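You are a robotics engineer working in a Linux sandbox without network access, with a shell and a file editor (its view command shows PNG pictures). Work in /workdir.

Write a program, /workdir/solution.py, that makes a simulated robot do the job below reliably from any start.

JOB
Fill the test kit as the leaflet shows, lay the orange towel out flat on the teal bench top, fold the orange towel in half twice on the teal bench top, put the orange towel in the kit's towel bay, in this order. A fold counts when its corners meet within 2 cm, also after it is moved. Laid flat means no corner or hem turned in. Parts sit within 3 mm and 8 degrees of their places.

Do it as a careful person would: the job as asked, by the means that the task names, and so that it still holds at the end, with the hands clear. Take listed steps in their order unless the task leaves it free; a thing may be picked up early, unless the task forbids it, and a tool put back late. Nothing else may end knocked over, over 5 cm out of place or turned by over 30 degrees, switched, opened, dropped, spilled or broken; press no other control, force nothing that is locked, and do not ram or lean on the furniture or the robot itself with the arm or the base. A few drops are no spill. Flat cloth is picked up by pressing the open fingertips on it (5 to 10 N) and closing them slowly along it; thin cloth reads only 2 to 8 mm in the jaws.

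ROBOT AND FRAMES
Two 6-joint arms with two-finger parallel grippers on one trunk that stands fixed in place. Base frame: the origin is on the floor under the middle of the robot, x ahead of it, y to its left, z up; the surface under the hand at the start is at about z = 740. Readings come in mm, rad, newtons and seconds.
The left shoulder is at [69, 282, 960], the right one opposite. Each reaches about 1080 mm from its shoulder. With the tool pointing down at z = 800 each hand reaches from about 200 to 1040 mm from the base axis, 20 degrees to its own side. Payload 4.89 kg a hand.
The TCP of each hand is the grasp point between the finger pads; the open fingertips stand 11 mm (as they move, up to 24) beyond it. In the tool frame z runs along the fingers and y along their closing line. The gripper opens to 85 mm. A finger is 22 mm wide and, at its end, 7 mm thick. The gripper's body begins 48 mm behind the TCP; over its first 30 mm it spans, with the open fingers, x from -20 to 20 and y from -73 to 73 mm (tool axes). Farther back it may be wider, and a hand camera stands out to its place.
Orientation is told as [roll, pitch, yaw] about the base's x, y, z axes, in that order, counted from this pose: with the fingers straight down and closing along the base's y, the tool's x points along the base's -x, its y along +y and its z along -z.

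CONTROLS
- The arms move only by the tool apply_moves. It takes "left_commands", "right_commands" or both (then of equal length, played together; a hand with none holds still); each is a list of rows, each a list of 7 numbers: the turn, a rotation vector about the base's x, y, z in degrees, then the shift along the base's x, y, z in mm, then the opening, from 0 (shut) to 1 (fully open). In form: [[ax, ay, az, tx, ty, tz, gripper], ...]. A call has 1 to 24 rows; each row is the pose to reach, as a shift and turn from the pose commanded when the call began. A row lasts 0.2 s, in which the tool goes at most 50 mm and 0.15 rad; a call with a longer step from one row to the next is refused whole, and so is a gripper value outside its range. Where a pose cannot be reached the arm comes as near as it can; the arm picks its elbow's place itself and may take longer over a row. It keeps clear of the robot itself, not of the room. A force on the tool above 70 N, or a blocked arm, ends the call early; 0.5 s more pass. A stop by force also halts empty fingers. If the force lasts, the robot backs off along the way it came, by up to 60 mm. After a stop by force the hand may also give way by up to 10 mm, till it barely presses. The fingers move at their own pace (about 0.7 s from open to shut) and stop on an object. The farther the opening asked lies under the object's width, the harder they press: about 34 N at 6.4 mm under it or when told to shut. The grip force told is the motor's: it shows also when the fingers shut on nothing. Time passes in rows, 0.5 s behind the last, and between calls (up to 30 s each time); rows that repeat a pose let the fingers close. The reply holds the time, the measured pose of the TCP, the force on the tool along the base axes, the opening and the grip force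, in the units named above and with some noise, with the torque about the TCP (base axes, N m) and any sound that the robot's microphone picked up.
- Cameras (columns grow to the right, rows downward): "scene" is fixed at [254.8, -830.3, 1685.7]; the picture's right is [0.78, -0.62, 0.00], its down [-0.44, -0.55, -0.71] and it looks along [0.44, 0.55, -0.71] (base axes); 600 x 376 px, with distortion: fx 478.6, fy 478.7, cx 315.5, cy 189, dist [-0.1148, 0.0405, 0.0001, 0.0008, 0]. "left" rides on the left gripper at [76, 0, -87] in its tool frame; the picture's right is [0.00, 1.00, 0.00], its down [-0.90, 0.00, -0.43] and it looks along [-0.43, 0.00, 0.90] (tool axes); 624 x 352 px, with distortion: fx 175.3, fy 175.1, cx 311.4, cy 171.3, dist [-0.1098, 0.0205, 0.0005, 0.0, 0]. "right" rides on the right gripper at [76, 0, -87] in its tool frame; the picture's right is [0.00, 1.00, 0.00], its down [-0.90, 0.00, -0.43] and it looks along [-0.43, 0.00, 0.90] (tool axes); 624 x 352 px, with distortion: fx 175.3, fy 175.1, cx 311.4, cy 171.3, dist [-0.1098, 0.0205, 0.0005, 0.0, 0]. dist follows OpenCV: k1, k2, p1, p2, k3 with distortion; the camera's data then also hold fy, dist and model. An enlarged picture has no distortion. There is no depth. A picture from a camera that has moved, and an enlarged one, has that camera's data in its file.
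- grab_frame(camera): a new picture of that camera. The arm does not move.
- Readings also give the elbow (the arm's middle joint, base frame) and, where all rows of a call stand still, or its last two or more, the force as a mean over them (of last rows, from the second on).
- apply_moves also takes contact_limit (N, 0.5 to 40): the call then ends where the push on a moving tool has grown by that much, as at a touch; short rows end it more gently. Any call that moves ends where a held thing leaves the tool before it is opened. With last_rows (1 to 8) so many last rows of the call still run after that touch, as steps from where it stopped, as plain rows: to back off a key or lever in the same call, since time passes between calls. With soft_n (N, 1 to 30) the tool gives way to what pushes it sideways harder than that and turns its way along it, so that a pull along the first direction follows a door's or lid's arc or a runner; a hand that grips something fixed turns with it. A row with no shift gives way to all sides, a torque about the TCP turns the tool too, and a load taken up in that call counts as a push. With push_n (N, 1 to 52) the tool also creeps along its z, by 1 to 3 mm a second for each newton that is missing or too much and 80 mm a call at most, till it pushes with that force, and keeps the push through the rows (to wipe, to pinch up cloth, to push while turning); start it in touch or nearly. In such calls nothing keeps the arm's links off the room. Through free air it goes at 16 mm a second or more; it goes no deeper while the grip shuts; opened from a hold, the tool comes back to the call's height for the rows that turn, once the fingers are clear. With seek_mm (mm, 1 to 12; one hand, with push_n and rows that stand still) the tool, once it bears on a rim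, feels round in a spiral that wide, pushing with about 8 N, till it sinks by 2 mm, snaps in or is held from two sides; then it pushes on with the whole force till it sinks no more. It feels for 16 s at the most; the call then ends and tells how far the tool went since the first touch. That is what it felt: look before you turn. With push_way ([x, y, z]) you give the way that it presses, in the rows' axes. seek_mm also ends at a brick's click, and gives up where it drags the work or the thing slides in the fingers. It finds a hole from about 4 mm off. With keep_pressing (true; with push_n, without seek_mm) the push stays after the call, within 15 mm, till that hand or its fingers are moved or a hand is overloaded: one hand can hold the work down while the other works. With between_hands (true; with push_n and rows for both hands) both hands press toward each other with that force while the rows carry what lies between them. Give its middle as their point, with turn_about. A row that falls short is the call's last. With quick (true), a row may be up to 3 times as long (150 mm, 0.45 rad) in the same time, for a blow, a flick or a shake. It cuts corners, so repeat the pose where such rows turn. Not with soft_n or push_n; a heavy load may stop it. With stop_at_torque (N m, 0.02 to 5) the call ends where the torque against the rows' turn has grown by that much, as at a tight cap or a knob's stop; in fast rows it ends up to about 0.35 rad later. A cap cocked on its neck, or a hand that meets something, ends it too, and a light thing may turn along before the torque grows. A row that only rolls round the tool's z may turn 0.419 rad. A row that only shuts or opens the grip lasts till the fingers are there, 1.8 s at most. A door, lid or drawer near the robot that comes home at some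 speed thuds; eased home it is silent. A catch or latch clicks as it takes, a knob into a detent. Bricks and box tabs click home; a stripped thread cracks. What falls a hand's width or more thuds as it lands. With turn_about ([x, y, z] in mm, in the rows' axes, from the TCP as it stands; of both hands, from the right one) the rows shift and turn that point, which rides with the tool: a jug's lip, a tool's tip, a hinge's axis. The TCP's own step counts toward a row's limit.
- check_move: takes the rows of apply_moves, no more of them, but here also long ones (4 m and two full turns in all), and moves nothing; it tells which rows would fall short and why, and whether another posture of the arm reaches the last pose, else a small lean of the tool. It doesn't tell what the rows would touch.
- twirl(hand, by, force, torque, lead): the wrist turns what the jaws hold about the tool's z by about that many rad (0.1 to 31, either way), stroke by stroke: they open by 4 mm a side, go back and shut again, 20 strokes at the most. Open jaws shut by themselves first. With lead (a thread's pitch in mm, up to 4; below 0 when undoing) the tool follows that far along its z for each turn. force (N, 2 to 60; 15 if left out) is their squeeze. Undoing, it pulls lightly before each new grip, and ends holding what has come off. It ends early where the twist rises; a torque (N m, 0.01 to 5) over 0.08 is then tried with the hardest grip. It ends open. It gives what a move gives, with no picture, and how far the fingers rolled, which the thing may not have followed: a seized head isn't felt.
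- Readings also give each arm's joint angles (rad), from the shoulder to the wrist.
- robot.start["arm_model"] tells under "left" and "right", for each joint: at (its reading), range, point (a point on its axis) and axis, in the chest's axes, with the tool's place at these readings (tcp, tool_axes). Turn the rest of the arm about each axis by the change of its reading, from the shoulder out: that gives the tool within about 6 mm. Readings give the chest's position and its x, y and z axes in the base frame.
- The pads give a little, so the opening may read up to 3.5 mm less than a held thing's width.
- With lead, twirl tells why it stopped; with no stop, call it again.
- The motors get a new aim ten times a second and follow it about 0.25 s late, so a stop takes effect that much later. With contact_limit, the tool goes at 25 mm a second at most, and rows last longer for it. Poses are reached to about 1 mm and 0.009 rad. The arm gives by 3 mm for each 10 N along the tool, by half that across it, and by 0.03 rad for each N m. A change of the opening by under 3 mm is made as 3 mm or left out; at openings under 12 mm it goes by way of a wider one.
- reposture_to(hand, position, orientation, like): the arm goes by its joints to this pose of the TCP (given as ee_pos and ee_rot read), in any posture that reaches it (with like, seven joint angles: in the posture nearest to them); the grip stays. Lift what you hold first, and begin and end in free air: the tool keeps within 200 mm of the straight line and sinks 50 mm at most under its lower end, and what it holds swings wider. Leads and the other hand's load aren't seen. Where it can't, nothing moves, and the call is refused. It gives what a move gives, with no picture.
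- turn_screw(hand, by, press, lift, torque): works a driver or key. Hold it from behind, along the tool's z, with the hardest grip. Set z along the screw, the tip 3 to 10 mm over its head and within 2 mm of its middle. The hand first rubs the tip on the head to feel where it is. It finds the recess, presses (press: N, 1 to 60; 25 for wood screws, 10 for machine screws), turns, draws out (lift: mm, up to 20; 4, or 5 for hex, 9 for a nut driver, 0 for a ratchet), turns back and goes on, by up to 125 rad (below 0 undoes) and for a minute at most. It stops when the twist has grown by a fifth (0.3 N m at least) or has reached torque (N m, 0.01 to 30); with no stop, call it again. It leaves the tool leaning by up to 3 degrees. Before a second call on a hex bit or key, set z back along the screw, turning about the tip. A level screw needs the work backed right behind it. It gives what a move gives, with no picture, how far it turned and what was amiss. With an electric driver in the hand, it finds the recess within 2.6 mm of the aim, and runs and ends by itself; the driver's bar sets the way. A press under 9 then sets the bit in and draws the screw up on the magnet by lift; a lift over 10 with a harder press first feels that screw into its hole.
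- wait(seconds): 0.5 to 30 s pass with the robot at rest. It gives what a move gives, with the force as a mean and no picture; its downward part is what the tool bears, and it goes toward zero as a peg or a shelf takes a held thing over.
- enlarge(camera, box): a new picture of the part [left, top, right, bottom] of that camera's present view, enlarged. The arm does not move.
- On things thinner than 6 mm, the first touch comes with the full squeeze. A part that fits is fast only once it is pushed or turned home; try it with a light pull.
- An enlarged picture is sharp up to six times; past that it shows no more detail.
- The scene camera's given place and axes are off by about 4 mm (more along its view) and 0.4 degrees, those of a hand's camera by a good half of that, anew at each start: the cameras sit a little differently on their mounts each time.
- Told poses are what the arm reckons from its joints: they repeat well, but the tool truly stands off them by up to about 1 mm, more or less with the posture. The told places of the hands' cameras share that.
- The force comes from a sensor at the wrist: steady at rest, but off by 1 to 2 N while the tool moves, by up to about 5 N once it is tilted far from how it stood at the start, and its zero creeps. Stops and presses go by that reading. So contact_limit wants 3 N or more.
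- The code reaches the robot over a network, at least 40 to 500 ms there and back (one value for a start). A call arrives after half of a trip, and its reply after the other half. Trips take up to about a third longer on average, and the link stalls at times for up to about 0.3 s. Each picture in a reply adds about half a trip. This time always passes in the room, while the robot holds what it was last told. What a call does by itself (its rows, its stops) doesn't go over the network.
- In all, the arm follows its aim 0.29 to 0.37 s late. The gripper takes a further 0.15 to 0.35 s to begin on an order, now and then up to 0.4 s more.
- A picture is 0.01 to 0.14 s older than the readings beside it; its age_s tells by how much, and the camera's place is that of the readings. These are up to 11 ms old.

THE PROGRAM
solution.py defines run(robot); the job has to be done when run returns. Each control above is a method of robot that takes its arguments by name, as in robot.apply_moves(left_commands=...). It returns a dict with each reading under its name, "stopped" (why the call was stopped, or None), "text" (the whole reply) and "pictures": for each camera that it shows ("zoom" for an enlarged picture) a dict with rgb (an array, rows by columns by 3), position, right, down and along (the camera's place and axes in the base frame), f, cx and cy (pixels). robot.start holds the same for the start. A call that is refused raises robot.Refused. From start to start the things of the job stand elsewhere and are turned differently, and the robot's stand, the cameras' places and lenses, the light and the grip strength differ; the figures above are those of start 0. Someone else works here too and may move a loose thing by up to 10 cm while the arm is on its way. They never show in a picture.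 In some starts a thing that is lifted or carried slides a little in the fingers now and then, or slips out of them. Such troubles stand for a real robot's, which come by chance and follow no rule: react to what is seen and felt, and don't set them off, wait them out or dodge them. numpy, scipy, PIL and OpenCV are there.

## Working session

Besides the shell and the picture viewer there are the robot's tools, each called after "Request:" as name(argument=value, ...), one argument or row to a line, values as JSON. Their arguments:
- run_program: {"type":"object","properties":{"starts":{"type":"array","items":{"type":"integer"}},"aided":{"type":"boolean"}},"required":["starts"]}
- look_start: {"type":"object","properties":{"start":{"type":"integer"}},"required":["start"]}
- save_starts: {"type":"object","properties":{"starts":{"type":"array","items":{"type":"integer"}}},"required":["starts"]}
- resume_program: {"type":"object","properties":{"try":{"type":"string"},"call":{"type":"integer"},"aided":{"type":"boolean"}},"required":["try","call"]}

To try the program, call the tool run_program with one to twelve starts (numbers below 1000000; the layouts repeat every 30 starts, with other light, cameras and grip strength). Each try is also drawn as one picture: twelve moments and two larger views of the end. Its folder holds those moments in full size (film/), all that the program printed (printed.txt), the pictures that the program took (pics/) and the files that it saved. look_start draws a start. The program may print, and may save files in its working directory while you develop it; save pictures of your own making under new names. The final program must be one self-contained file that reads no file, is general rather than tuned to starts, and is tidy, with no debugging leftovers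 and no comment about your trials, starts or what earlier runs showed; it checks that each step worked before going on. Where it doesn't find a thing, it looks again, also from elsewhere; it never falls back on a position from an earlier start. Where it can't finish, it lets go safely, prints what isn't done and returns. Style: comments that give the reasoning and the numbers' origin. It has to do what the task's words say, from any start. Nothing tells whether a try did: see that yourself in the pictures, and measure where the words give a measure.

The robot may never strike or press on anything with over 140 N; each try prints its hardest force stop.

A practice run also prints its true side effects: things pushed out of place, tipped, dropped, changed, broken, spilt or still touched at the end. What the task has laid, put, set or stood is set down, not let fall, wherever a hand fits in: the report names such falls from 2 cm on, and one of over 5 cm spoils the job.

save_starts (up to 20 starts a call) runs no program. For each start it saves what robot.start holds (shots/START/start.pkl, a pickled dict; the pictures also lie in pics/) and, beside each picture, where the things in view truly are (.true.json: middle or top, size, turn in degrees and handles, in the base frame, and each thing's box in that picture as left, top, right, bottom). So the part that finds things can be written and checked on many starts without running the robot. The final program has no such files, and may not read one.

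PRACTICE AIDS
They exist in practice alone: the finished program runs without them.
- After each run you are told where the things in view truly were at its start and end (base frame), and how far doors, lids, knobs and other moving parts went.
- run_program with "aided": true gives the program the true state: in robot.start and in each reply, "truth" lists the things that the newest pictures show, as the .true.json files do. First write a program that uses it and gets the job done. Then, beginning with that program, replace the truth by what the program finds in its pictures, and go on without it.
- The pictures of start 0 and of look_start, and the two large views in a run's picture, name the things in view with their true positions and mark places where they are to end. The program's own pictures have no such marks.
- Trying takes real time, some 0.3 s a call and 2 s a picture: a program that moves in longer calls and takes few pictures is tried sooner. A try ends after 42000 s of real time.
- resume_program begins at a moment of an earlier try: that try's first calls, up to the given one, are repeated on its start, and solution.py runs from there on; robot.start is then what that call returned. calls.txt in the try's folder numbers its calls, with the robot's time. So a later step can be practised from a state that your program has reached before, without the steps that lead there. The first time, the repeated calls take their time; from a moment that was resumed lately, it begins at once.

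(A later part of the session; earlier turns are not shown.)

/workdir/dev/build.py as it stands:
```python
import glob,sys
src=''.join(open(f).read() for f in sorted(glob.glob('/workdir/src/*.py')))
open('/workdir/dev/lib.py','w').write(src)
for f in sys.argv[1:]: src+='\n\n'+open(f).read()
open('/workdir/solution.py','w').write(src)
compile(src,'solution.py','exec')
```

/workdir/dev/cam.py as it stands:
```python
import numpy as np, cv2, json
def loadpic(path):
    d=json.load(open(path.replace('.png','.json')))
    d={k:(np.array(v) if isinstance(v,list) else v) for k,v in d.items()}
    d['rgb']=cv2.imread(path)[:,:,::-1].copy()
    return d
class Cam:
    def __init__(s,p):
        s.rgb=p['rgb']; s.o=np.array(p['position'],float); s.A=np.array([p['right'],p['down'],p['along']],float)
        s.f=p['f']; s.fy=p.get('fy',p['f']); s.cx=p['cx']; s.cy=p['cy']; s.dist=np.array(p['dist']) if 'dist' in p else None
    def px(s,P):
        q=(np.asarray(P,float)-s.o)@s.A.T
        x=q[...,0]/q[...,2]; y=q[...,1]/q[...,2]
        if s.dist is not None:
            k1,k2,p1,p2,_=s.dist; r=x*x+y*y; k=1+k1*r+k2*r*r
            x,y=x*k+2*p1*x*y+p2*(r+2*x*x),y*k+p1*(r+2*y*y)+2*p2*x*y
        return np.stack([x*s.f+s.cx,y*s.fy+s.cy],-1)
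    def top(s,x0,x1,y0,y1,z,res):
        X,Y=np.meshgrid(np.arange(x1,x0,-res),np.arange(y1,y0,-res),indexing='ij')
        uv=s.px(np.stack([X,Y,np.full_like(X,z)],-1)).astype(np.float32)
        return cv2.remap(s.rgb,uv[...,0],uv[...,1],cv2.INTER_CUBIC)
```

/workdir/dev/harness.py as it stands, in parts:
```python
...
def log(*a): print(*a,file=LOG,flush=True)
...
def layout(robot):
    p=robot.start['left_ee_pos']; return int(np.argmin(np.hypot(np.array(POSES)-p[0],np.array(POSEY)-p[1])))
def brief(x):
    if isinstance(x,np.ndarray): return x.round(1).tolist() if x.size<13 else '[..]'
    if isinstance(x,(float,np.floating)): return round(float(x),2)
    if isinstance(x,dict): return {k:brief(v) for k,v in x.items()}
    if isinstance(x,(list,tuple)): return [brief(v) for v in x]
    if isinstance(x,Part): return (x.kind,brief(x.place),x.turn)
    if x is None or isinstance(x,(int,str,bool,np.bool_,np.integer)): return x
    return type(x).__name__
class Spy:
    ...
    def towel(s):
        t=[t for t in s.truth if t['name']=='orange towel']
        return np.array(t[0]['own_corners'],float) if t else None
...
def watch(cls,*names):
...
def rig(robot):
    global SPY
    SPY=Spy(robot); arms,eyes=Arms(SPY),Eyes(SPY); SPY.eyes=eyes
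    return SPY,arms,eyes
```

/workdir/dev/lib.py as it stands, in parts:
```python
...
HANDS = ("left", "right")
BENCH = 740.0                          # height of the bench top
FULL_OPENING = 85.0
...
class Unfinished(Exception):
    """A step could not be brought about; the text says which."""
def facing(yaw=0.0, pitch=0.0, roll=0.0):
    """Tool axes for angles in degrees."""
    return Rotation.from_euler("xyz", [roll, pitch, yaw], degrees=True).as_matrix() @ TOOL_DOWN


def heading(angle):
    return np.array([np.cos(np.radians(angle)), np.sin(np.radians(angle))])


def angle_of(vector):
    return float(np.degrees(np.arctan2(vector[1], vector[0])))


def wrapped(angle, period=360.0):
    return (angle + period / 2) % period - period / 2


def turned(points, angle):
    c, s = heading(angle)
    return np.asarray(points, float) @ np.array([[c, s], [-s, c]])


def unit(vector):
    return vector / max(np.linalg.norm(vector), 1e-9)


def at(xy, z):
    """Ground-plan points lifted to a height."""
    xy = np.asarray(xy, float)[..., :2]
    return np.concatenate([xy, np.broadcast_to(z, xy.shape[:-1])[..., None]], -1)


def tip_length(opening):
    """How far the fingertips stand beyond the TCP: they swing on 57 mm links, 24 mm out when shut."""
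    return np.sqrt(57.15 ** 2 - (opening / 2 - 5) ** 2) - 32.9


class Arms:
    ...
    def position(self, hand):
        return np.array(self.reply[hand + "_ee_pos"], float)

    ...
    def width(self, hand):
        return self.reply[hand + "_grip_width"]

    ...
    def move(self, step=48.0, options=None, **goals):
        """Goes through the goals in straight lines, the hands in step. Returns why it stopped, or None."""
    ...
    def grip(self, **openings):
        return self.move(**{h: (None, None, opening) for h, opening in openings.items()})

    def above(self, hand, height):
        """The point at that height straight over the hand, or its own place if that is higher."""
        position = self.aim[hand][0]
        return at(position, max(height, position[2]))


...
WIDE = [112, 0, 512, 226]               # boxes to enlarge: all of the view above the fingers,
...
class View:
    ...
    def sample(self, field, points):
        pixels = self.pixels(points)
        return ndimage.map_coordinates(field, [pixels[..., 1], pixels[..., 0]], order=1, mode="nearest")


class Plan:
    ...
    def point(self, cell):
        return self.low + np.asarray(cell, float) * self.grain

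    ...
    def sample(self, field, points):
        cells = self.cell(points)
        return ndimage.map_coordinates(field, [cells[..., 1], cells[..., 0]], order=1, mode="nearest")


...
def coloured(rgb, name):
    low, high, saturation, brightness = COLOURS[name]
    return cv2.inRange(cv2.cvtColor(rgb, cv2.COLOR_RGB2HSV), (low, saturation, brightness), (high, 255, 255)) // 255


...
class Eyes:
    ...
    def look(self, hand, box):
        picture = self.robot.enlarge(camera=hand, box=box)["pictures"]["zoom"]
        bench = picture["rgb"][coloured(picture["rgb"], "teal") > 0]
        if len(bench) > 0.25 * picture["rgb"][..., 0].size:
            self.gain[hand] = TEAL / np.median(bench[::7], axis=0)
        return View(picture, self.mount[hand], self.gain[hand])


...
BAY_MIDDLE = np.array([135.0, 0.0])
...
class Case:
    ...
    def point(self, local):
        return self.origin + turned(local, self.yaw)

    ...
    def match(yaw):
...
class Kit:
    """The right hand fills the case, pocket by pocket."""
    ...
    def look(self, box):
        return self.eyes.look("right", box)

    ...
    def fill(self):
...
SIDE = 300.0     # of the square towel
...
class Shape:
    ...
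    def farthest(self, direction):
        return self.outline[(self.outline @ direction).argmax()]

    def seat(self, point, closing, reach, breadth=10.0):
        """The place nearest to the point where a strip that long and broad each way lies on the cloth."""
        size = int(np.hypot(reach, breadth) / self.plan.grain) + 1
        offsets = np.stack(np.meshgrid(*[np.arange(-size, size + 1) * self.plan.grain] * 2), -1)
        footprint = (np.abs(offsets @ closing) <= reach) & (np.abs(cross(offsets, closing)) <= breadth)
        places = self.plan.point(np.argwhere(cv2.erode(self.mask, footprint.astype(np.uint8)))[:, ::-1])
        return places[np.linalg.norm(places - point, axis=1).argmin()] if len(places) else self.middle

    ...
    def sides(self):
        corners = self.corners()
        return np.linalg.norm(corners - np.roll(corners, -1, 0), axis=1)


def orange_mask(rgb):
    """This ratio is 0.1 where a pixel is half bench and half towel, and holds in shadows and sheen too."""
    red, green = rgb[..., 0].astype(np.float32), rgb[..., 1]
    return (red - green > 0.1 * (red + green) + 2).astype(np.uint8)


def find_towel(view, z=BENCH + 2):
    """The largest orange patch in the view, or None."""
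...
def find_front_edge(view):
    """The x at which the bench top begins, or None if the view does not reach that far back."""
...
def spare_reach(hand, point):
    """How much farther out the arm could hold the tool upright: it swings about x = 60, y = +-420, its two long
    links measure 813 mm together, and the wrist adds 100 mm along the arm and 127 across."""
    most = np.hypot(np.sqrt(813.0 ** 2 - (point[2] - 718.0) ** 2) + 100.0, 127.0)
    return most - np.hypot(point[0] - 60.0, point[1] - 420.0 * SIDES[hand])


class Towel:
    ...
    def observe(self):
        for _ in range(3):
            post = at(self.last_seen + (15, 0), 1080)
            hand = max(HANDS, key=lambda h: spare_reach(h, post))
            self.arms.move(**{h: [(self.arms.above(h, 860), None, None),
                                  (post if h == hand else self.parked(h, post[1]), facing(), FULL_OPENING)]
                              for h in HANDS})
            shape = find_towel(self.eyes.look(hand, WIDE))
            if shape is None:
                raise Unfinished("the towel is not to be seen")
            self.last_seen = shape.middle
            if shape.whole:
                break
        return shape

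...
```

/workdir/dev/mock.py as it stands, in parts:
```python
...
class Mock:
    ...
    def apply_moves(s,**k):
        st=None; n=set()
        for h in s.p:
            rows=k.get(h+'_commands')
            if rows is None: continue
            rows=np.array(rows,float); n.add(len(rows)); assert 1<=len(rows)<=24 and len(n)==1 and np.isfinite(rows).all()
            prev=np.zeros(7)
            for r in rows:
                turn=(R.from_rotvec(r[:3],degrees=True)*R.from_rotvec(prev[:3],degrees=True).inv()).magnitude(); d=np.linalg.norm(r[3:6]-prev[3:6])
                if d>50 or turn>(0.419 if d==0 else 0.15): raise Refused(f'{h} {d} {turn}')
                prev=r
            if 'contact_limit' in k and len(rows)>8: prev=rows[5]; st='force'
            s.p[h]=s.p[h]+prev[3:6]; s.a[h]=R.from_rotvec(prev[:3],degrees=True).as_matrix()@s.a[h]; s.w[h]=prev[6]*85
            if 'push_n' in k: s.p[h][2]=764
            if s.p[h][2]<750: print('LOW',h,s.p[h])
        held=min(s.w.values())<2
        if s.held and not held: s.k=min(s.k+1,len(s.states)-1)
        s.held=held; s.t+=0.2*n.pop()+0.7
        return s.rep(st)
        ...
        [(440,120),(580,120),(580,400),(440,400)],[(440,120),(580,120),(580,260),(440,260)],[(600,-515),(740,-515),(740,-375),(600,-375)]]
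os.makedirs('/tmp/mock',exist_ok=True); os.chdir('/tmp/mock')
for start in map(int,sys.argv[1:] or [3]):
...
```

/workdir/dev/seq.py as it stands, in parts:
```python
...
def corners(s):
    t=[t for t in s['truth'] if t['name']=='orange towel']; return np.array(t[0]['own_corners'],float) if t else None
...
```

View /workdir/out/a.png

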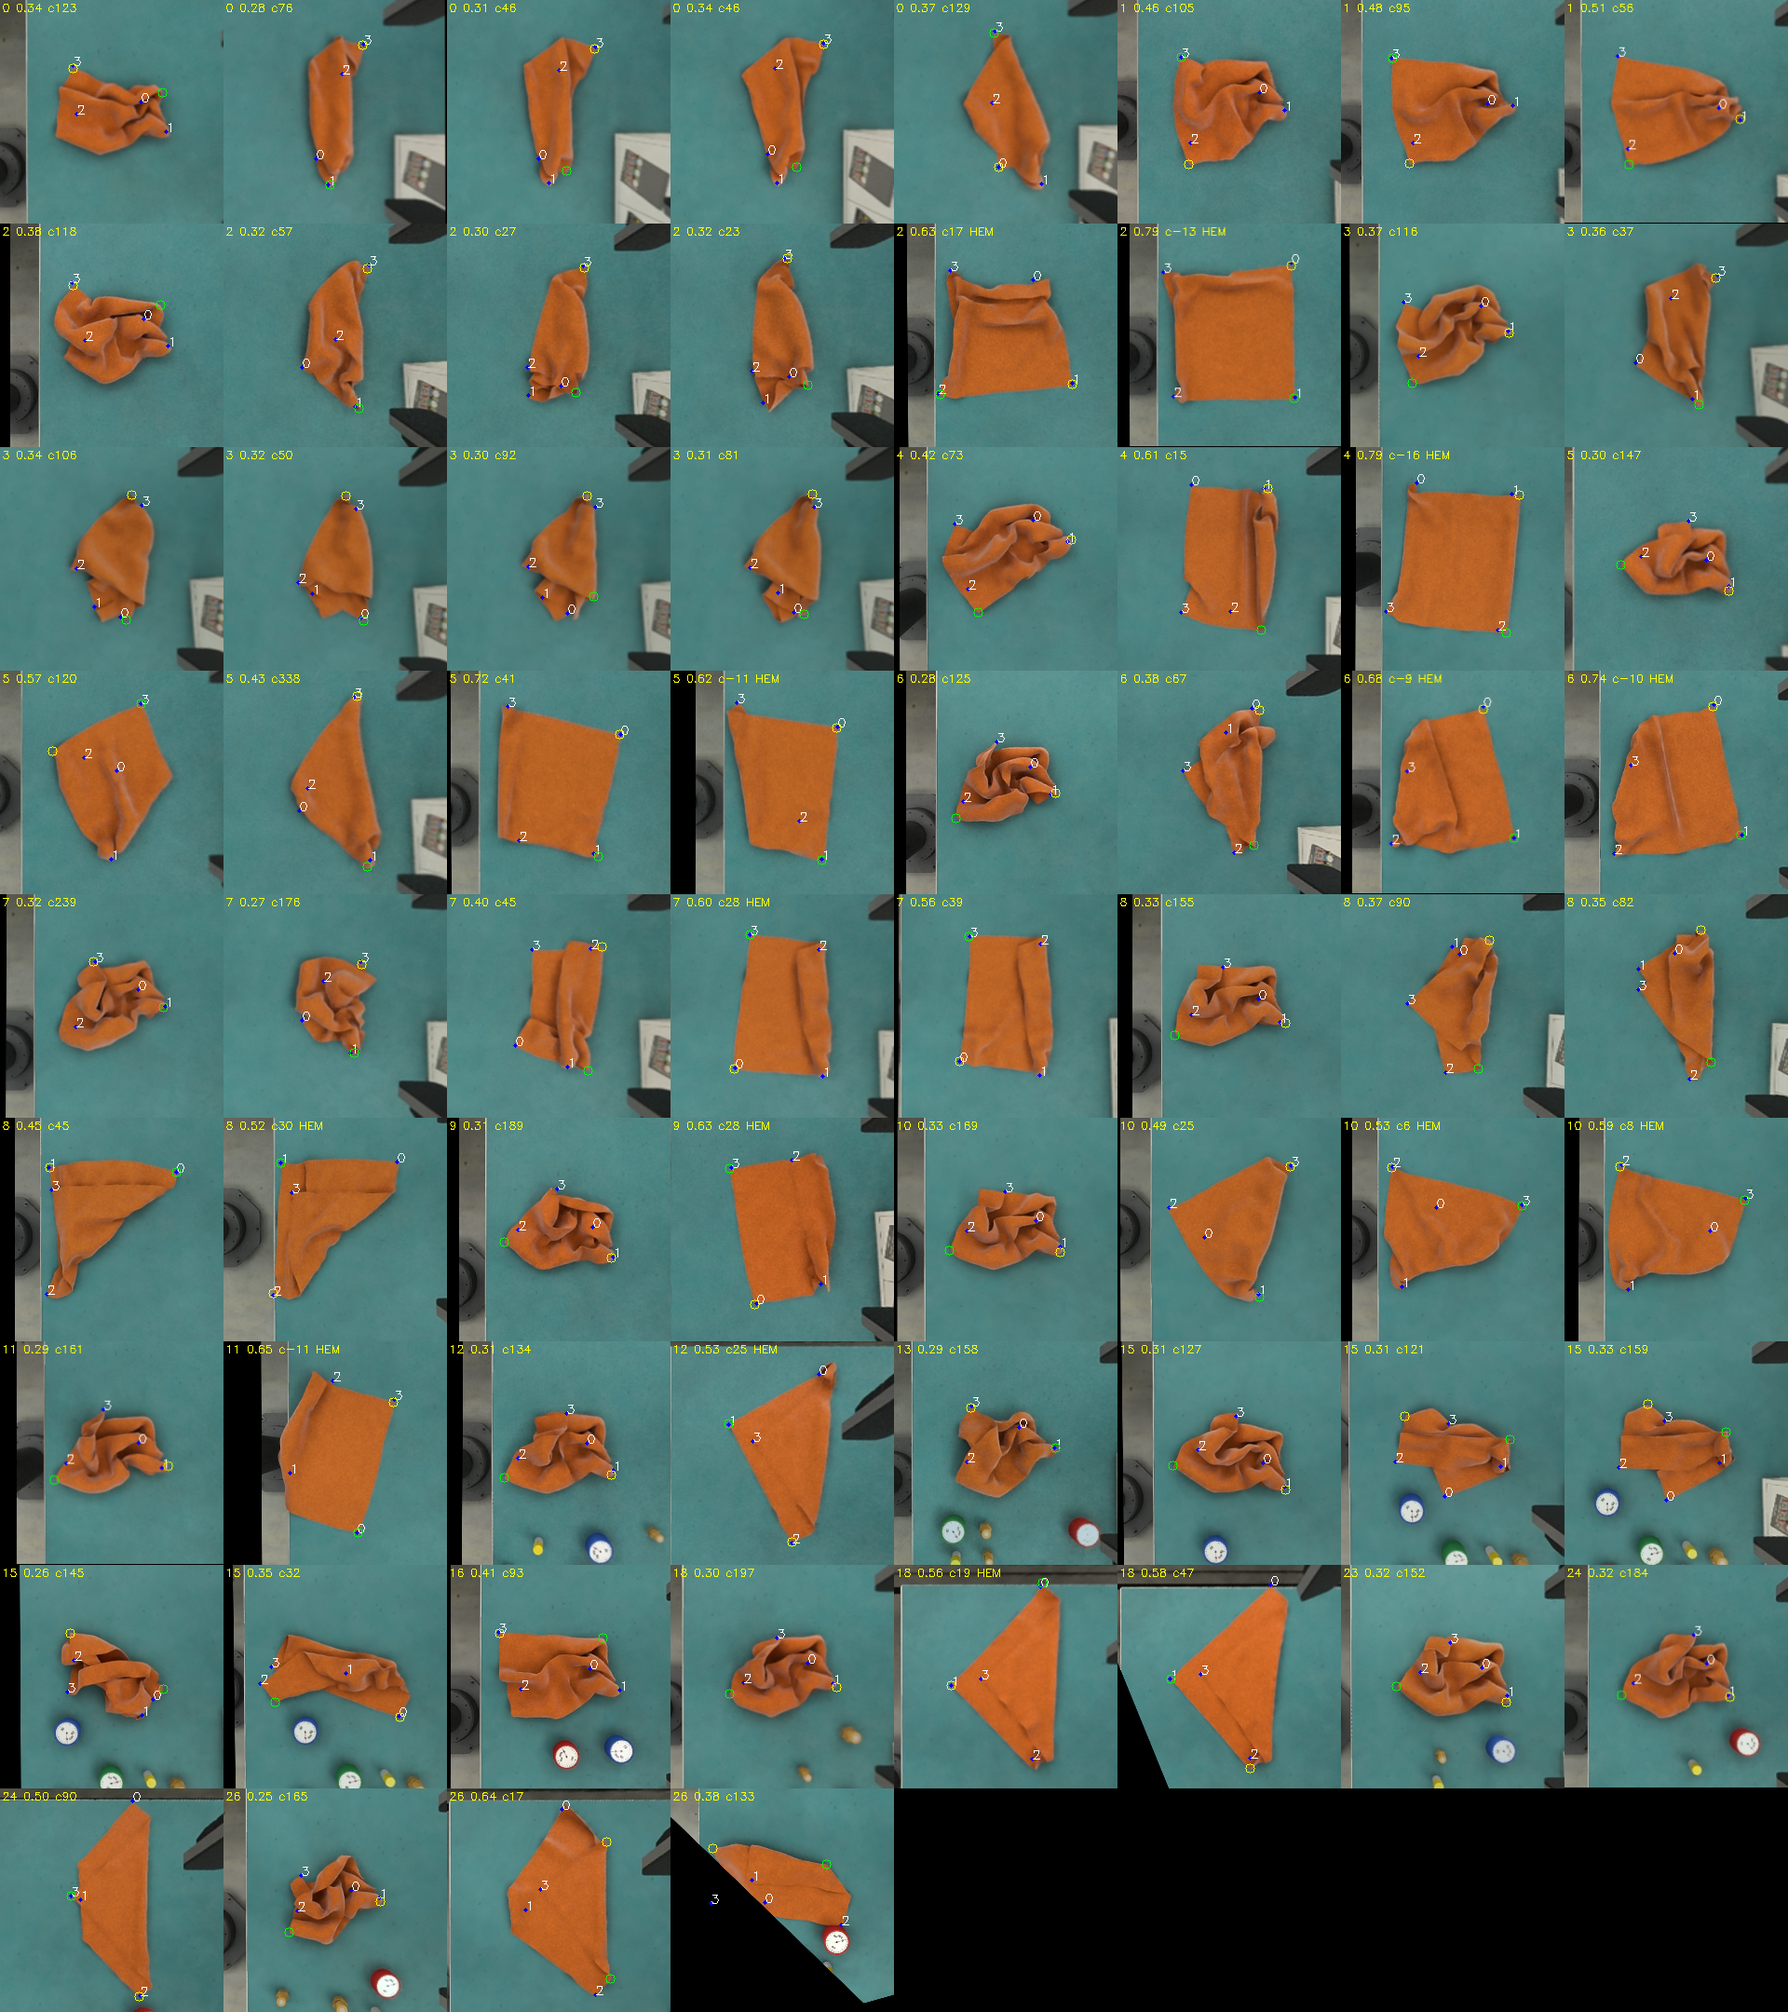

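```bash
cd /workdir && cat > src/60_towel.py <<'E'


# ---------------------------------------------------------------- spreading and folding the towel

TIPS_DOWN = BENCH + tip_length(0)   # the TCP's height when the shut fingertips touch the bench
SIDES = {"left": 1.0, "right": -1.0}
WIDE_PINCH = 64.0


def spare_reach(hand, point):
    """How much farther out the arm could hold the tool upright: it swings about x = 60, y = +-420, its two long
    links measure 813 mm together, and the wrist adds 100 mm along the arm and 127 across."""
    most = np.hypot(np.sqrt(813.0 ** 2 - (point[2] - 718.0) ** 2) + 100.0, 127.0)
    return most - np.hypot(point[0] - 60.0, point[1] - 420.0 * SIDES[hand])


class Hold:
    """One or two pinches on a line of the towel. turn is the direction across that line, in which they close."""

    def __init__(self, places, turn, openings, twists=None):
        self.places, self.turn, self.openings = places, turn, openings
        self.hands = list(places)
        self.middle = np.mean(list(places.values()), axis=0)
        self.span = 2 * np.linalg.norm(places[self.hands[0]] - self.middle)
        # The cameras point outward, but never toward the leaflet.
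        self.wrists = {h: 90 * SIDES[h] * (1 if abs(turn - 90 * SIDES[h]) > 135 else -1) for h in places}
        self.yaws = {h: turn + self.wrists[h] + (twists[h] if twists else 0) for h in places}

    def room(self):
        return min(spare_reach(h, at(p, TIPS_DOWN + 120)) for h, p in self.places.items())

    def poses(self, middle, height, turn=0.0, lean=0.0):
        """The hands' goals with their fingertips that high over the bench, leaning toward the direction turn."""
        tilt = Rotation.from_rotvec(at(heading(turn + 90), 0.0) * np.radians(lean)).as_matrix()
        goals = {}
        for h in self.hands:
            axes = tilt @ facing(turn + self.wrists[h])
            tips = at(middle + SIDES[h] * self.span / 2 * heading(turn + 90), BENCH + height)
            goals[h] = (tips - axes[:, 2] * tip_length(0), axes, None)
        return goals


class Towel:
    def __init__(self, arms, eyes, kit):
        self.arms, self.eyes, self.kit = arms, eyes, kit
        self.front = kit.case.origin[0] - 130
        self.lane = max(kit.case.origin[1] + 430, 0)
        self.last_seen = kit.case.origin + (50, 565)

    def parked(self, hand, beside):
        side = SIDES[hand]
        return np.array([450, side * max(side * beside + 330, 330), 1050])

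    def observe(self):
        for _ in range(3):
            post = at(self.last_seen + (15, 0), 1080)
            hand = "right" if spare_reach("right", post) > 40 else "left"
            self.arms.move(**{h: [(self.arms.above(h, 860), None, None),
                                  (post if h == hand else self.parked(h, post[1]), facing(), FULL_OPENING)]
                              for h in HANDS})
            view = self.eyes.look(hand, WIDE)
            shape = find_towel(view)
            if shape is None:
                raise Unfinished("the towel is not to be seen")
            self.front = find_front_edge(view) or self.front
            self.last_seen = shape.middle
            if shape.whole:
                break
        return shape

    def follow(self, stations, **settings):
        return self.arms.move(**{h: [station[h] for station in stations] for h in stations[0]}, **settings)

    def hover(self, hold):
        goals = {h: (at(p, TIPS_DOWN + 90), facing(hold.yaws[h]), hold.openings[h]) for h, p in hold.places.items()}
        for h in set(HANDS) - set(goals):
            goals[h] = (self.parked(h, hold.middle[1] + 120 * SIDES[h]), facing(), None)
        return not self.arms.move(**goals)

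    def holding(self, hands):
        return all(self.arms.width(h) > 0.5 for h in hands)

    def pinch(self, hold, thickness=2.0):
        """Pinches up a ridge with each hand; a hand that comes up empty tries again, wider and with a twist."""
        if not self.hover(hold):
            return False
        hands = hold.hands
        for wider, twist in ((0, 0), (12, 0), (22, 10)):
            openings = {h: min(hold.openings[h] + wider, FULL_OPENING - 1) for h in hands}
            places = {h: at(hold.places[h], BENCH + tip_length(openings[h]) + thickness + 5) for h in hands}
            if wider:
                self.arms.move(**{h: (None, facing(hold.yaws[h] - twist), openings[h]) for h in hands})
            self.arms.move(**{h: (places[h], None, None) for h in hands})
            parts = np.linspace(0, 1, int(max(openings.values()) / 7) + 2)
            self.arms.move(options={"push_n": 8}, **{
                h: [(places[h], facing(hold.yaws[h] - twist * max(1 - 3 * part, 0)), openings[h] * (1 - part))
                    for part in parts] for h in hands})
            self.arms.move(step=12, **{h: (at(places[h], TIPS_DOWN + thickness + 18), None, 0) for h in hands})
            hands = [h for h in hold.hands if not self.holding([h])]
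            if not hands:
                return True
        self.let_go(hold.hands, WIDE_PINCH)
        return False

    def let_go(self, hands, opening):
        self.arms.grip(**{h: opening for h in hands})
        self.arms.move(step=25, **{h: (self.arms.above(h, TIPS_DOWN + 75), None, None) for h in hands})

    # ------------------------------------------------------------ laying it flat

    def seat_at(self, shape, tip, inward):
        """Place, closing direction and opening for pinching the towel by a tip, closing roughly along inward."""
        if tip.square:
            across, along = sorted(tip.sides, key=lambda side: -side @ inward)
            return tip.place + across * HEM_INSET + along * 15, angle_of(across), HEM_PINCH
        return shape.seat(tip.place, inward, 20), angle_of(inward), WIDE_PINCH

    def hold_for(self, shape, edge):
        """The better way for the two hands to take an edge by its ends, or None."""
        holds = []
        for tips in (edge.tips, edge.tips[::-1]):
            turn = wrapped(angle_of(tips[0].place - tips[1].place) - 90)
            seats = {h: self.seat_at(shape, tip, -edge.outward) for h, tip in zip(HANDS, tips)}
            hold = Hold({h: s[0] for h, s in seats.items()}, turn, {h: s[2] for h, s in seats.items()},
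                        {h: wrapped(s[1] - turn, 180) for h, s in seats.items()})
            if abs(turn) < 112 and hold.room() > 10 and hold.span > 150:
                holds.append(hold)
        return max(holds, key=lambda hold: min(hold.room(), 80) - abs(hold.turn), default=None)

    def trails_whole(self, hold, middle):
        """Whether a full-width sheet lies on the bench behind the hands."""
        hand = min(hold.hands, key=lambda h: hold.wrists[h] * SIDES[h])
        view = self.eyes.look(hand, [12, 0, 612, 338])
        points = at(middle + np.mgrid[100:190:6, -110:111:6].reshape(2, -1).T, BENCH + 4)
        bare, cloth = (view.sample(mask.astype(np.float32), points).mean()
                       for mask in (coloured(view.rgb, "teal"), orange_mask(view.rgb)))
        return bare < 0.04 and cloth > 0.5

    def spread(self, hold):
        if not self.pinch(hold):
            return
        start = np.array([self.front + 345, self.lane])
        hold.span -= 8
        stopped = self.follow([hold.poses(hold.middle + (start - hold.middle) * (0.2 + 0.8 * part),
                                          130 + 160 * min(1.5 * part, 1), hold.turn * (1 - part))
                               for part in (0, 0.33, 0.67, 1)], step=40)
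        if not stopped:
            hold.span = 1.3 * SIDE
            self.follow([hold.poses(start, 290)], step=4, options={"contact_limit": 3})
            hold.span = np.linalg.norm(self.arms.position("left") - self.arms.position("right")) - 5
        self.peek("hanging")
        # The wider the span, the less hangs below it: 235 mm from a hem, 185 from the diagonal.
        depth = np.interp(hold.span, [275, 350], [235, 185])
        self.follow([hold.poses(start - (x, 0), z) for x, z in ((0, depth + 30), (165, depth - 30), (290, 65))], step=35)
        middle = start - (290, 0)
        if self.holding(HANDS) and self.trails_whole(hold, middle):
            self.follow([hold.poses(np.array([self.front + x, self.lane]), z) for x, z in ((10, 25), (-OVER, 8))], step=30)
        else:
            self.follow([hold.poses(middle - (10, 0), 6)], step=25)
        self.peek("down")
        self.let_go(HANDS, 50)
        self.last_seen = np.array([self.front + 150, self.lane])

    def drag(self, shape, tip):
        """Lifts the towel by one tip and trails it out to its length, within reach of both hands."""
        place, closing, opening = self.seat_at(shape, tip, unit(shape.middle - tip.place))
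        hand = max(HANDS, key=lambda h: spare_reach(h, at(place, 900)))
        hold = Hold({hand: place}, wrapped(closing, 180), {hand: opening})
        if not self.pinch(hold):
            return
        middle, way = np.array([self.front + 190, self.lane]), np.array([0, -SIDES[hand]])
        other = "right" if hand == "left" else "left"
        self.arms.move(**{hand: (at(place, TIPS_DOWN + 220), None, None),
                          other: (self.parked(other, (middle + 160 * way)[1]), None, None)})
        self.arms.move(step=40, **{hand: [(at(middle + y * way, TIPS_DOWN + z), facing(), None)
                                          for y, z in ((-330, 370), (-120, 270), (130, 30), (160, 5))]})
        self.let_go([hand], WIDE_PINCH)
        self.last_seen = middle

    def pull_in(self, shape):
        """Draws the towel back from over the bench's edge with fingertips pressed on its far corners."""
        places = {h: shape.farthest(heading(35 * side)) for h, side in SIDES.items()}
        if np.linalg.norm(places["left"] - places["right"]) < 210:
            places = {max(HANDS, key=lambda h: spare_reach(h, at(shape.middle, 900))): shape.farthest(heading(0))}
        places = {h: p + 38 * unit(shape.middle - p) for h, p in places.items()}
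        self.hover(Hold(places, 0.0, {h: 20.0 for h in places}))
        self.arms.move(**{h: (at(p, TIPS_DOWN + 7), None, None) for h, p in places.items()})
        shift = np.array([max(self.front + 330 - shape.outline[:, 0].max(), 40), 0])
        self.arms.move(step=16, options={"push_n": 4},
                       **{h: [(None, None, None), (at(p + shift, TIPS_DOWN + 7), None, None)] for h, p in places.items()})
        self.last_seen = np.array([self.front + 180, shape.middle[1]])

    def is_flat(self, shape):
        return shape.share > 0.945 and shape.sides().min() > 0.96 * SIDE

    def improve(self, shape, stuck):
        def cost(edge):
            return (0.8 * max(290 - edge.length, 0) + 4 * max(edge.length - 305, 0) + 1.5 * edge.bulge + 0.3 * edge.dent
                    + sum(0 if tip.square else 35 for tip in edge.tips) - 20 * edge.outward[0])

        edges = sorted((edge for edge in shape.edges() if edge.length > 170), key=cost)
        hold = next(filter(None, (self.hold_for(shape, edge) for edge in edges[:4])), None)
        if hold is None or stuck:
            self.drag(shape, max(shape.tips, key=lambda tip: 60 * tip.square + np.linalg.norm(tip.place - shape.middle)))
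        else:
            self.spread(hold)

    # ------------------------------------------------------------ folding

    def double(self, hold, start, turn, way, thickness):
        """Lifts the towel by its middle line, so that it hangs doubled, and trails it down toward turn (way = 1)
        or the opposite direction (way = -1)."""
        if not self.pinch(hold, thickness):
            return False
        depth = SIDE / 2 - max(hold.openings.values()) / 2
        self.follow([hold.poses(hold.middle, depth + 35, hold.turn), hold.poses(start, depth + 35, turn)], step=25)
        self.peek("hanging")
        step = way * heading(turn)
        path = [(0, depth + 18, 0), (125, depth - 20, 0), (225, 25, LEAN), (260, thickness * 2 + 4 + LEAN / 8, LEAN)]
        self.follow([hold.poses(start + x * step, z, turn, way * lean) for x, z, lean in path], step=30)
        self.peek("down")
        self.arms.grip(**{h: 20 + 3 * thickness for h in hold.hands})
        z = path[-1][1]
        self.follow([hold.poses(start + x * step, z + dz, turn, way * LEAN) for x, dz in ((260 + WIPE, 2), (280 + WIPE, 70))], step=20)
        self.last_seen = start + 200 * step
        return True

    def first_fold(self, shape):
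        far_left, far_right, near_right, near_left = shape.corners()
        ends = {"left": (far_left + near_left) / 2, "right": (far_right + near_right) / 2}
        along = unit(ends["left"] - ends["right"])
        hold = Hold({h: p - SIDES[h] * 16 * along for h, p in ends.items()}, angle_of(along) - 90, {h: FOLD_PINCH for h in HANDS})
        return self.double(hold, np.array([self.front + 345, self.lane]), 0.0, -1, 2.0)

    def second_fold(self, shape):
        far_left, far_right, near_right, near_left = corners = shape.corners()
        along = unit(far_right + near_right - far_left - near_left)
        place = corners.mean(0) - turned(along, 90) * OFFSET
        hold = Hold({"right": place}, angle_of(along), {"right": FOLD2_PINCH})
        return self.double(hold, np.array([place[0], self.lane + 110]), -90.0, 1, 5.0)

    def stow(self, shape):
        far_left, far_right, near_right, near_left = shape.corners()
        along = unit(far_right + near_right - far_left - near_left)
        inset, opening = STOW
        hold = Hold({"right": (far_right + near_right) / 2 - along * inset}, angle_of(along), {"right": opening})
        if not self.pinch(hold, 10.0):
            return False
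        case = self.kit.case
        depth = SIDE / 2 - inset - opening / 2
        end = inset + opening / 2 - SIDE / 4
        self.follow([hold.poses(hold.middle - along * 25, depth + 60, hold.turn)], step=25)
        self.peek("hanging")
        path = [(140, depth + 60), (130, depth + 38), (70, depth + 10), (end + 25, 55), (end - 18, 28), (end - 6, 14)]
        self.follow([hold.poses(case.point(BAY_MIDDLE + (0, y)), z, case.yaw - 90) for y, z in path], step=25)
        self.peek("down")
        self.let_go(["right"], opening)
        return True
E
cat > dev/x4.py <<'E'
def run(robot):
    global HEM_INSET,HEM_PINCH,OVER,LEAN,WIPE,FOLD_PINCH,FOLD2_PINCH,OFFSET,STOW
    spy,arms,eyes=rig(robot); L=layout(robot); v=L%12
    watch(Towel,'observe','spread','drag','pinch','pull_in','trails_whole','first_fold','second_fold','stow')
    watch(Kit,'calibrate','survey','approach','take','aim_at_pocket','insert','is_seated')
    def peek(self,tag):
        old=spy.tag; spy.tag='peek '+tag; eyes.look('right',[62,0,562,352]); spy.tag=old
    Towel.peek=peek
    HEM_INSET,HEM_PINCH=[(37.5,46.),(37.5,54.),(42,64.)][v%3]; OVER=28
    LEAN,WIPE=[(0,40),(25,10)][v%2]; FOLD_PINCH=[46.,62.,78.][v//4]; FOLD2_PINCH=[62.,78.][v//2%2]; OFFSET=[0,25][v//6]
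    STOW=[(37.5,54.),(45,78.),(22,56.)][(v+v//3)%3]
    log('variant',v,HEM_INSET,HEM_PINCH,'lean',LEAN,'wipe',WIPE,'fold',FOLD_PINCH,FOLD2_PINCH,OFFSET,'stow',STOW)
    def show(sh):
        log('share',round(sh.share,3),'sides',sh.sides().round(),'front',T.front,[(t.place.round().tolist(),round(t.angle),round(float(t.blunt),1)) for t in sh.tips])
    try:
        arms.move(left=(np.array([480,470,1080.]),facing(),None))
        kit=Kit(arms,eyes); kit.fill()
        T=Towel(arms,eyes,kit); log('front',T.front,'lane',T.lane)
        before=0; n=0; pulls=0; hist=[]
        while True:
            sh=T.observe(); show(sh); hist.append(round(sh.share,2))
            if sh.outline[:,0].min()<T.front+8 and pulls<2: pulls+=1; T.pull_in(sh); continue
            pulls=0
            if T.is_flat(sh) or (n>=3 and sh.share>0.88): log('FLAT',n); break
            if n==5: print('not flat',hist); return
            stuck=sh.share<0.55 and sh.share<before+0.07
            before=0 if stuck else sh.share
            T.improve(sh,stuck); n+=1
        print('flat',hist)
        for step in (T.first_fold,T.second_fold,T.stow):
            ok=step(sh)
            if not ok:
                sh=T.observe(); ok=step(sh)
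            if not ok: print('failed',step.__name__); return
            if step==T.stow: T.last_seen=kit.case.point(BAY_MIDDLE)
            sh=T.observe(); show(sh); spy.tag='close'; eyes.look('right',[237,40,387,150])
    except Exception: log(traceback.format_exc()); print('ERR')
E
python3 - <<'E'
import re
s=open('/workdir/dev/harness.py').read()
s=s.replace("    if isinstance(x,Part):","    if type(x).__name__=='Hold': return brief(x.places),brief(x.yaws),x.openings\n    if isinstance(x,Part):")
open('/workdir/dev/harness.py','w').write(s)
s=open('/workdir/dev/seq.py').read()
s=s.replace("m=re.match(r'pinch (\\{.*?\\})',l)","m=re.match(r'pinch \\(?(\\{.*?\\})',l)")
open('/workdir/dev/seq.py','w').write(s)
s=open('/workdir/dev/mock.py').read()
s=s[:s.index('STATES=')]+'''STATES=[[(480,80),(700,70),(720,190),(470,200)],[(400,-120),(630,-120),(630,180),(400,180)],[(440,-120),(740,-120),(740,180),(440,180)],
        [(440,-120),(590,-120),(590,180),(440,180)],[(440,-120),(590,-120),(590,30),(440,30)],[(600,-515),(740,-515),(740,-375),(600,-375)]]
'''+s[s.index("os.makedirs('/tmp/mock'"):]
s=s.replace("held=min(s.w.values())<2\n","held=min(s.w.values())<2\n        if k.get('push_n')==4: s.k+=1\n")
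open('/workdir/dev/mock.py','w').write(s)
E
python3 dev/build.py dev/harness.py dev/x4.py && python3 dev/mock.py 3 9 && cut -c1-170 /tmp/mock/log.txt | head -90
```

```text
flat [np.float64(0.32), np.float64(0.77), np.float64(1.01)]
mock time 97 state 5
flat [np.float64(0.32), np.float64(0.77), np.float64(1.01)]
mock time 98 state 5
variant 9 37.5 46.0 lean 25 wipe 10 fold 78.0 62.0 25 stow (37.5, 54.0)
  #1 t2.3 r0 n8 L[480.0, 470.0, 1080.0] F[0, 0, 0] w85.0  
front 406.5 lane 0
observe 
  #2 t5.8 r0 n14 L[450.0, 450.0, 1050.0] F[0, 0, 0] w85.0 R[601.5, 120.0, 1080.0] F[0, 0, 0] w85.0  
  #3 pic0 right [[480, 80, 741], [700, 70, 741], [720, 190, 741], [470, 200, 741]] open 1 top 742
observe -> Shape
share 0.318 sides [121. 221. 120. 250.] front 409.5 [([479.0, 80.0], 99, 0.7), ([470.0, 201.0], 81, 1.5), ([720.0, 190.0], 85, 0.5), ([700.0, 70.0], 96, 1.5)]
spread ({'left': [698.8, 153.7], 'right': [487.6, 162.1]}, {'left': -9.09, 'right': 4.85}, {'left': 46.0, 'right': 46.0}) 
pinch ({'left': [698.8, 153.7], 'right': [487.6, 162.1]}, {'left': -9.09, 'right': 4.85}, {'left': 46.0, 'right': 46.0}) 
  #4 t8.5 r0 n10 L[698.8, 153.7, 854.0] F[0, 0, 0] w46.0 R[487.6, 162.1, 854.0] F[0, 0, 0] w46.0  
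  #5 t9.6 r0 n2 L[698.8, 153.7, 768.3] F[0, 0, 0] w46.0 R[487.6, 162.1, 768.3] F[0, 0, 0] w46.0  
  #6 t11.9 r0 n8 push_n=8 L[698.8, 153.7, 764.0] F[0, 0, 0] w3.0 R[487.6, 162.1, 764.0] F[0, 0, 0] w3.0  
  #7 t13.0 r0 n2 L[698.9, 153.7, 784.0] F[0, 0, 0] w3.0 R[487.7, 162.0, 784.0] F[0, 0, 0] w3.0  
pinch -> True
  #8 t16.7 r0 n15 L[754.5, 101.7, 1054.0] F[0, 0, 0] w3.0 R[754.5, -101.7, 1054.0] F[0, 0, 0] w3.0  
  #9 t22.2 r0 n24 contact_limit=3 L[754.5, 125.0, 1054.0] F[0, 0, 0] w3.0 R[754.5, -125.0, 1054.0] F[0, 0, 0] w3.0 force 
  #10 pic1 right [[480, 80, 741], [700, 70, 741], [720, 190, 741], [470, 200, 741]] open 1 top 742
  #11 t25.5 r0 n13 L[464.5, 122.5, 829.1] F[0, 0, 0] w3.0 R[464.5, -122.5, 829.1] F[0, 0, 0] w3.0  
trails_whole ({'left': [698.8, 153.7], 'right': [487.6, 162.1]}, {'left': -9.09, 'right': 4.85}, {'left': 46.0, 'right': 46.0}) [464.5, 0.0] 
  #12 pic2 right [[480, 80, 741], [700, 70, 741], [720, 190, 741], [470, 200, 741]] open 1 top 742
trails_whole -> False
  #13 t26.8 r0 n3 L[454.5, 122.5, 770.1] F[0, 0, 0] w3.0 R[454.5, -122.5, 770.1] F[0, 0, 0] w3.0  
  #14 pic3 right [[480, 80, 741], [700, 70, 741], [720, 190, 741], [470, 200, 741]] open 1 top 742
  #15 t27.7 r0 n1 L[454.5, 122.5, 770.1] F[0, 0, 0] w50.0 R[454.5, -122.5, 770.1] F[0, 0, 0] w50.0  
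  #16 t29.0 r0 n3 L[454.5, 122.5, 839.1] F[0, 0, 0] w50.0 R[454.5, -122.5, 839.1] F[0, 0, 0] w50.0  
observe 
  #17 t32.1 r0 n12 L[450.0, 330.0, 1050.0] F[0, 0, 0] w85.0 R[574.5, -0.0, 1080.0] F[0, 0, 0] w85.0  
  #18 pic4 right [[400, -120, 741], [630, -120, 741], [630, 180, 741], [400, 180, 741]] open 1 top 742
observe -> Shape
share 0.773 sides [300. 230. 301. 230.] front 410.54522893025955 [([400.0, -120.0], 90, 0.9), ([400.0, 181.0], 88, 1.5), ([630.0, 180.0], 90, 1.0), ([630.0, -120.0], 90, 
pull_in Shape 
  #19 t35.0 r0 n11 L[606.1, 148.6, 854.1] F[0, 0, 0] w20.0 R[605.9, -89.1, 854.1] F[0, 0, 0] w20.0  
  #20 t36.1 r0 n2 L[606.1, 148.6, 771.1] F[0, 0, 0] w20.0 R[605.9, -89.1, 771.1] F[0, 0, 0] w20.0  
  #21 t38.4 r0 n8 push_n=4 L[717.1, 148.6, 764.0] F[0, 0, 0] w20.0 R[716.9, -89.1, 764.0] F[0, 0, 0] w20.0  
observe 
  #22 t41.7 r0 n13 L[450.0, 359.9, 1050.0] F[0, 0, 0] w85.0 R[605.6, 30.0, 1080.0] F[0, 0, 0] w85.0  
  #23 pic5 right [[440, -120, 741], [740, -120, 741], [740, 180, 741], [440, 180, 741]] open 1 top 742
observe -> Shape
share 1.007 sides [300. 300. 300. 300.] front 409.5543668589386 [([440.0, -120.0], 90, 1.1), ([440.0, 180.0], 90, 1.1), ([740.0, 180.0], 90, 1.1), ([740.0, -120.0], 90, 1
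FLAT 1
first_fold Shape 
pinch ({'left': [589.6, 164.0], 'right': [589.6, -104.0]}, {'left': -90.0, 'right': 90.0}, {'left': 78.0, 'right': 78.0}) 2.0 
  #24 t44.6 r1 n11 L[589.5, 164.0, 854.0] F[0, 0, 0] w78.0 R[589.6, -104.0, 854.0] F[0, 0, 0] w78.0  
  #25 t45.7 r1 n2 L[589.5, 164.0, 760.0] F[0, 0, 0] w78.0 R[589.6, -104.0, 760.0] F[0, 0, 0] w78.0  
  #26 t49.0 r1 n13 push_n=8 L[589.5, 164.0, 764.0] F[0, 0, 0] w3.0 R[589.6, -104.0, 764.0] F[0, 0, 0] w3.0  
  #27 t50.1 r1 n2 L[589.6, 164.0, 784.0] F[0, 0, 0] w3.0 R[589.5, -104.0, 784.0] F[0, 0, 0] w3.0  
pinch -> True
  #28 t53.4 r1 n13 L[754.6, 134.0, 910.0] F[0, 0, 0] w3.0 R[754.5, -134.0, 910.0] F[0, 0, 0] w3.0  
  #29 pic6 right [[440, -120, 741], [740, -120, 741], [740, 180, 741], [440, 180, 741]] open 1 top 742
  #30 t56.7 r1 n13 L[484.4, 134.0, 772.9] F[0, 0, 0] w3.0 R[484.4, -134.0, 772.9] F[0, 0, 0] w3.0  
  #31 pic7 right [[440, -120, 741], [740, -120, 741], [740, 180, 741], [440, 180, 741]] open 1 top 742
  #32 t57.6 r1 n1 L[484.4, 134.0, 772.9] F[0, 0, 0] w26.000000000000004 R[484.4, -134.0, 772.9] F[0, 0, 0] w26.000000000000004  
  #33 t59.3 r1 n5 L[454.4, 134.0, 842.9] F[0, 0, 0] w26.000000000000004 R[454.4, -134.0, 842.9] F[0, 0, 0] w26.000000000000004  
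first_fold -> True
observe 
  #34 t62.6 r1 n13 L[450.0, 330.0, 1050.0] F[0, 0, 0] w85.0 R[569.5, 0.0, 1080.0] F[0, 0, 0] w85.0  
  #35 pic8 right [[440, -120, 741], [590, -120, 741], [590, 180, 741], [440, 180, 741]] open 1 top 742
observe -> Shape
share 0.508 sides [300. 151. 300. 151.] front 409.51787164655616 [([440.0, -120.0], 90, 1.1), ([440.0, 180.0], 90, 1.1), ([591.0, 180.0], 90, 1.1), ([591.0, -120.0], 90, 
  #36 pic9 right [[440, -120, 741], [590, -120, 741], [590, 180, 741], [440, 180, 741]] open 1 top 742
second_fold Shape 
pinch ({'right': [490.0, 30.0]}, {'right': 0.0}, {'right': 62.0}) 5.0 
  #37 t64.5 r1 n6 L[450.0, 480.0, 1050.0] F[0, 0, 0] w85.0 R[490.0, 30.0, 854.0] F[0, 0, 0] w62.0  
  #38 t65.6 r1 n2 R[490.0, 30.0, 768.0] F[0, 0, 0] w62.0  
  #39 t68.3 r1 n10 push_n=8 R[490.0, 30.0, 764.0] F[0, 0, 0] w3.0  
  #40 t69.4 r1 n2 R[490.0, 30.1, 787.0] F[0, 0, 0] w3.0  
pinch -> True
  #41 t72.1 r1 n10 R[490.0, 110.0, 918.0] F[0, 0, 0] w3.0  
  #42 pic10 right [[440, -120, 741], [590, -120, 741], [590, 180, 741], [440, 180, 741]] open 1 top 742
  #43 t75.4 r1 n13 R[490.0, -160.1, 778.9] F[0, 0, 0] w3.0  
  #44 pic11 right [[440, -120, 741], [590, -120, 741], [590, 180, 741], [440, 180, 741]] open 1 top 742
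  #45 t76.3 r1 n1 R[490.0, -160.1, 778.9] F[0, 0, 0] w35.0  
  #46 t78.0 r1 n5 R[490.0, -190.1, 848.9] F[0, 0, 0] w35.0  
second_fold -> True
observe 
  #47 t80.1 r1 n7 L[450.0, 330.0, 1050.0] F[0, 0, 0] w85.0 R[505.0, -90.0, 1080.0] F[0, 0, 0] w85.0  
  #48 pic12 right [[440, -120, 741], [590, -120, 741], [590, 30, 741], [440, 30, 741]] open 1 top 742
observe -> Shape
share 0.253 sides [150. 150. 150. 150.] front 410.9992480807299 [([440.0, -120.0], 90, 1.1), ([440.0, 30.0], 90, 1.1), ([590.0, 30.0], 90, 1.1), ([590.0, -120.0], 90, 1.1
  #49 pic13 right [[440, -120, 741], [590, -120, 741], [590, 30, 741], [440, 30, 741]] open 1 top 742
stow Shape 
pinch ({'right': [515.0, -82.5]}, {'right': 0.0}, {'right': 54.0}) 10.0 
  #50 t81.8 r1 n5 L[450.0, 367.5, 1050.0] F[0, 0, 0] w85.0 R[515.0, -82.4, 854.0] F[0, 0, 0] w54.0  
  #51 t82.9 r1 n2 R[515.0, -82.4, 774.8] F[0, 0, 0] w54.0  
  #52 t85.4 r1 n9 push_n=8 R[515.0, -82.4, 764.0] F[0, 0, 0] w3.0  
  #53 t86.7 r1 n3 R[515.0, -82.5, 792.0] F[0, 0, 0] w3.0  
pinch -> True
  #54 t88.4 r1 n5 R[515.0, -57.5, 909.5] F[0, 0, 0] w3.0  
  #55 pic14 right [[440, -120, 741], [590, -120, 741], [590, 30, 741], [440, 30, 741]] open 1 top 742
```

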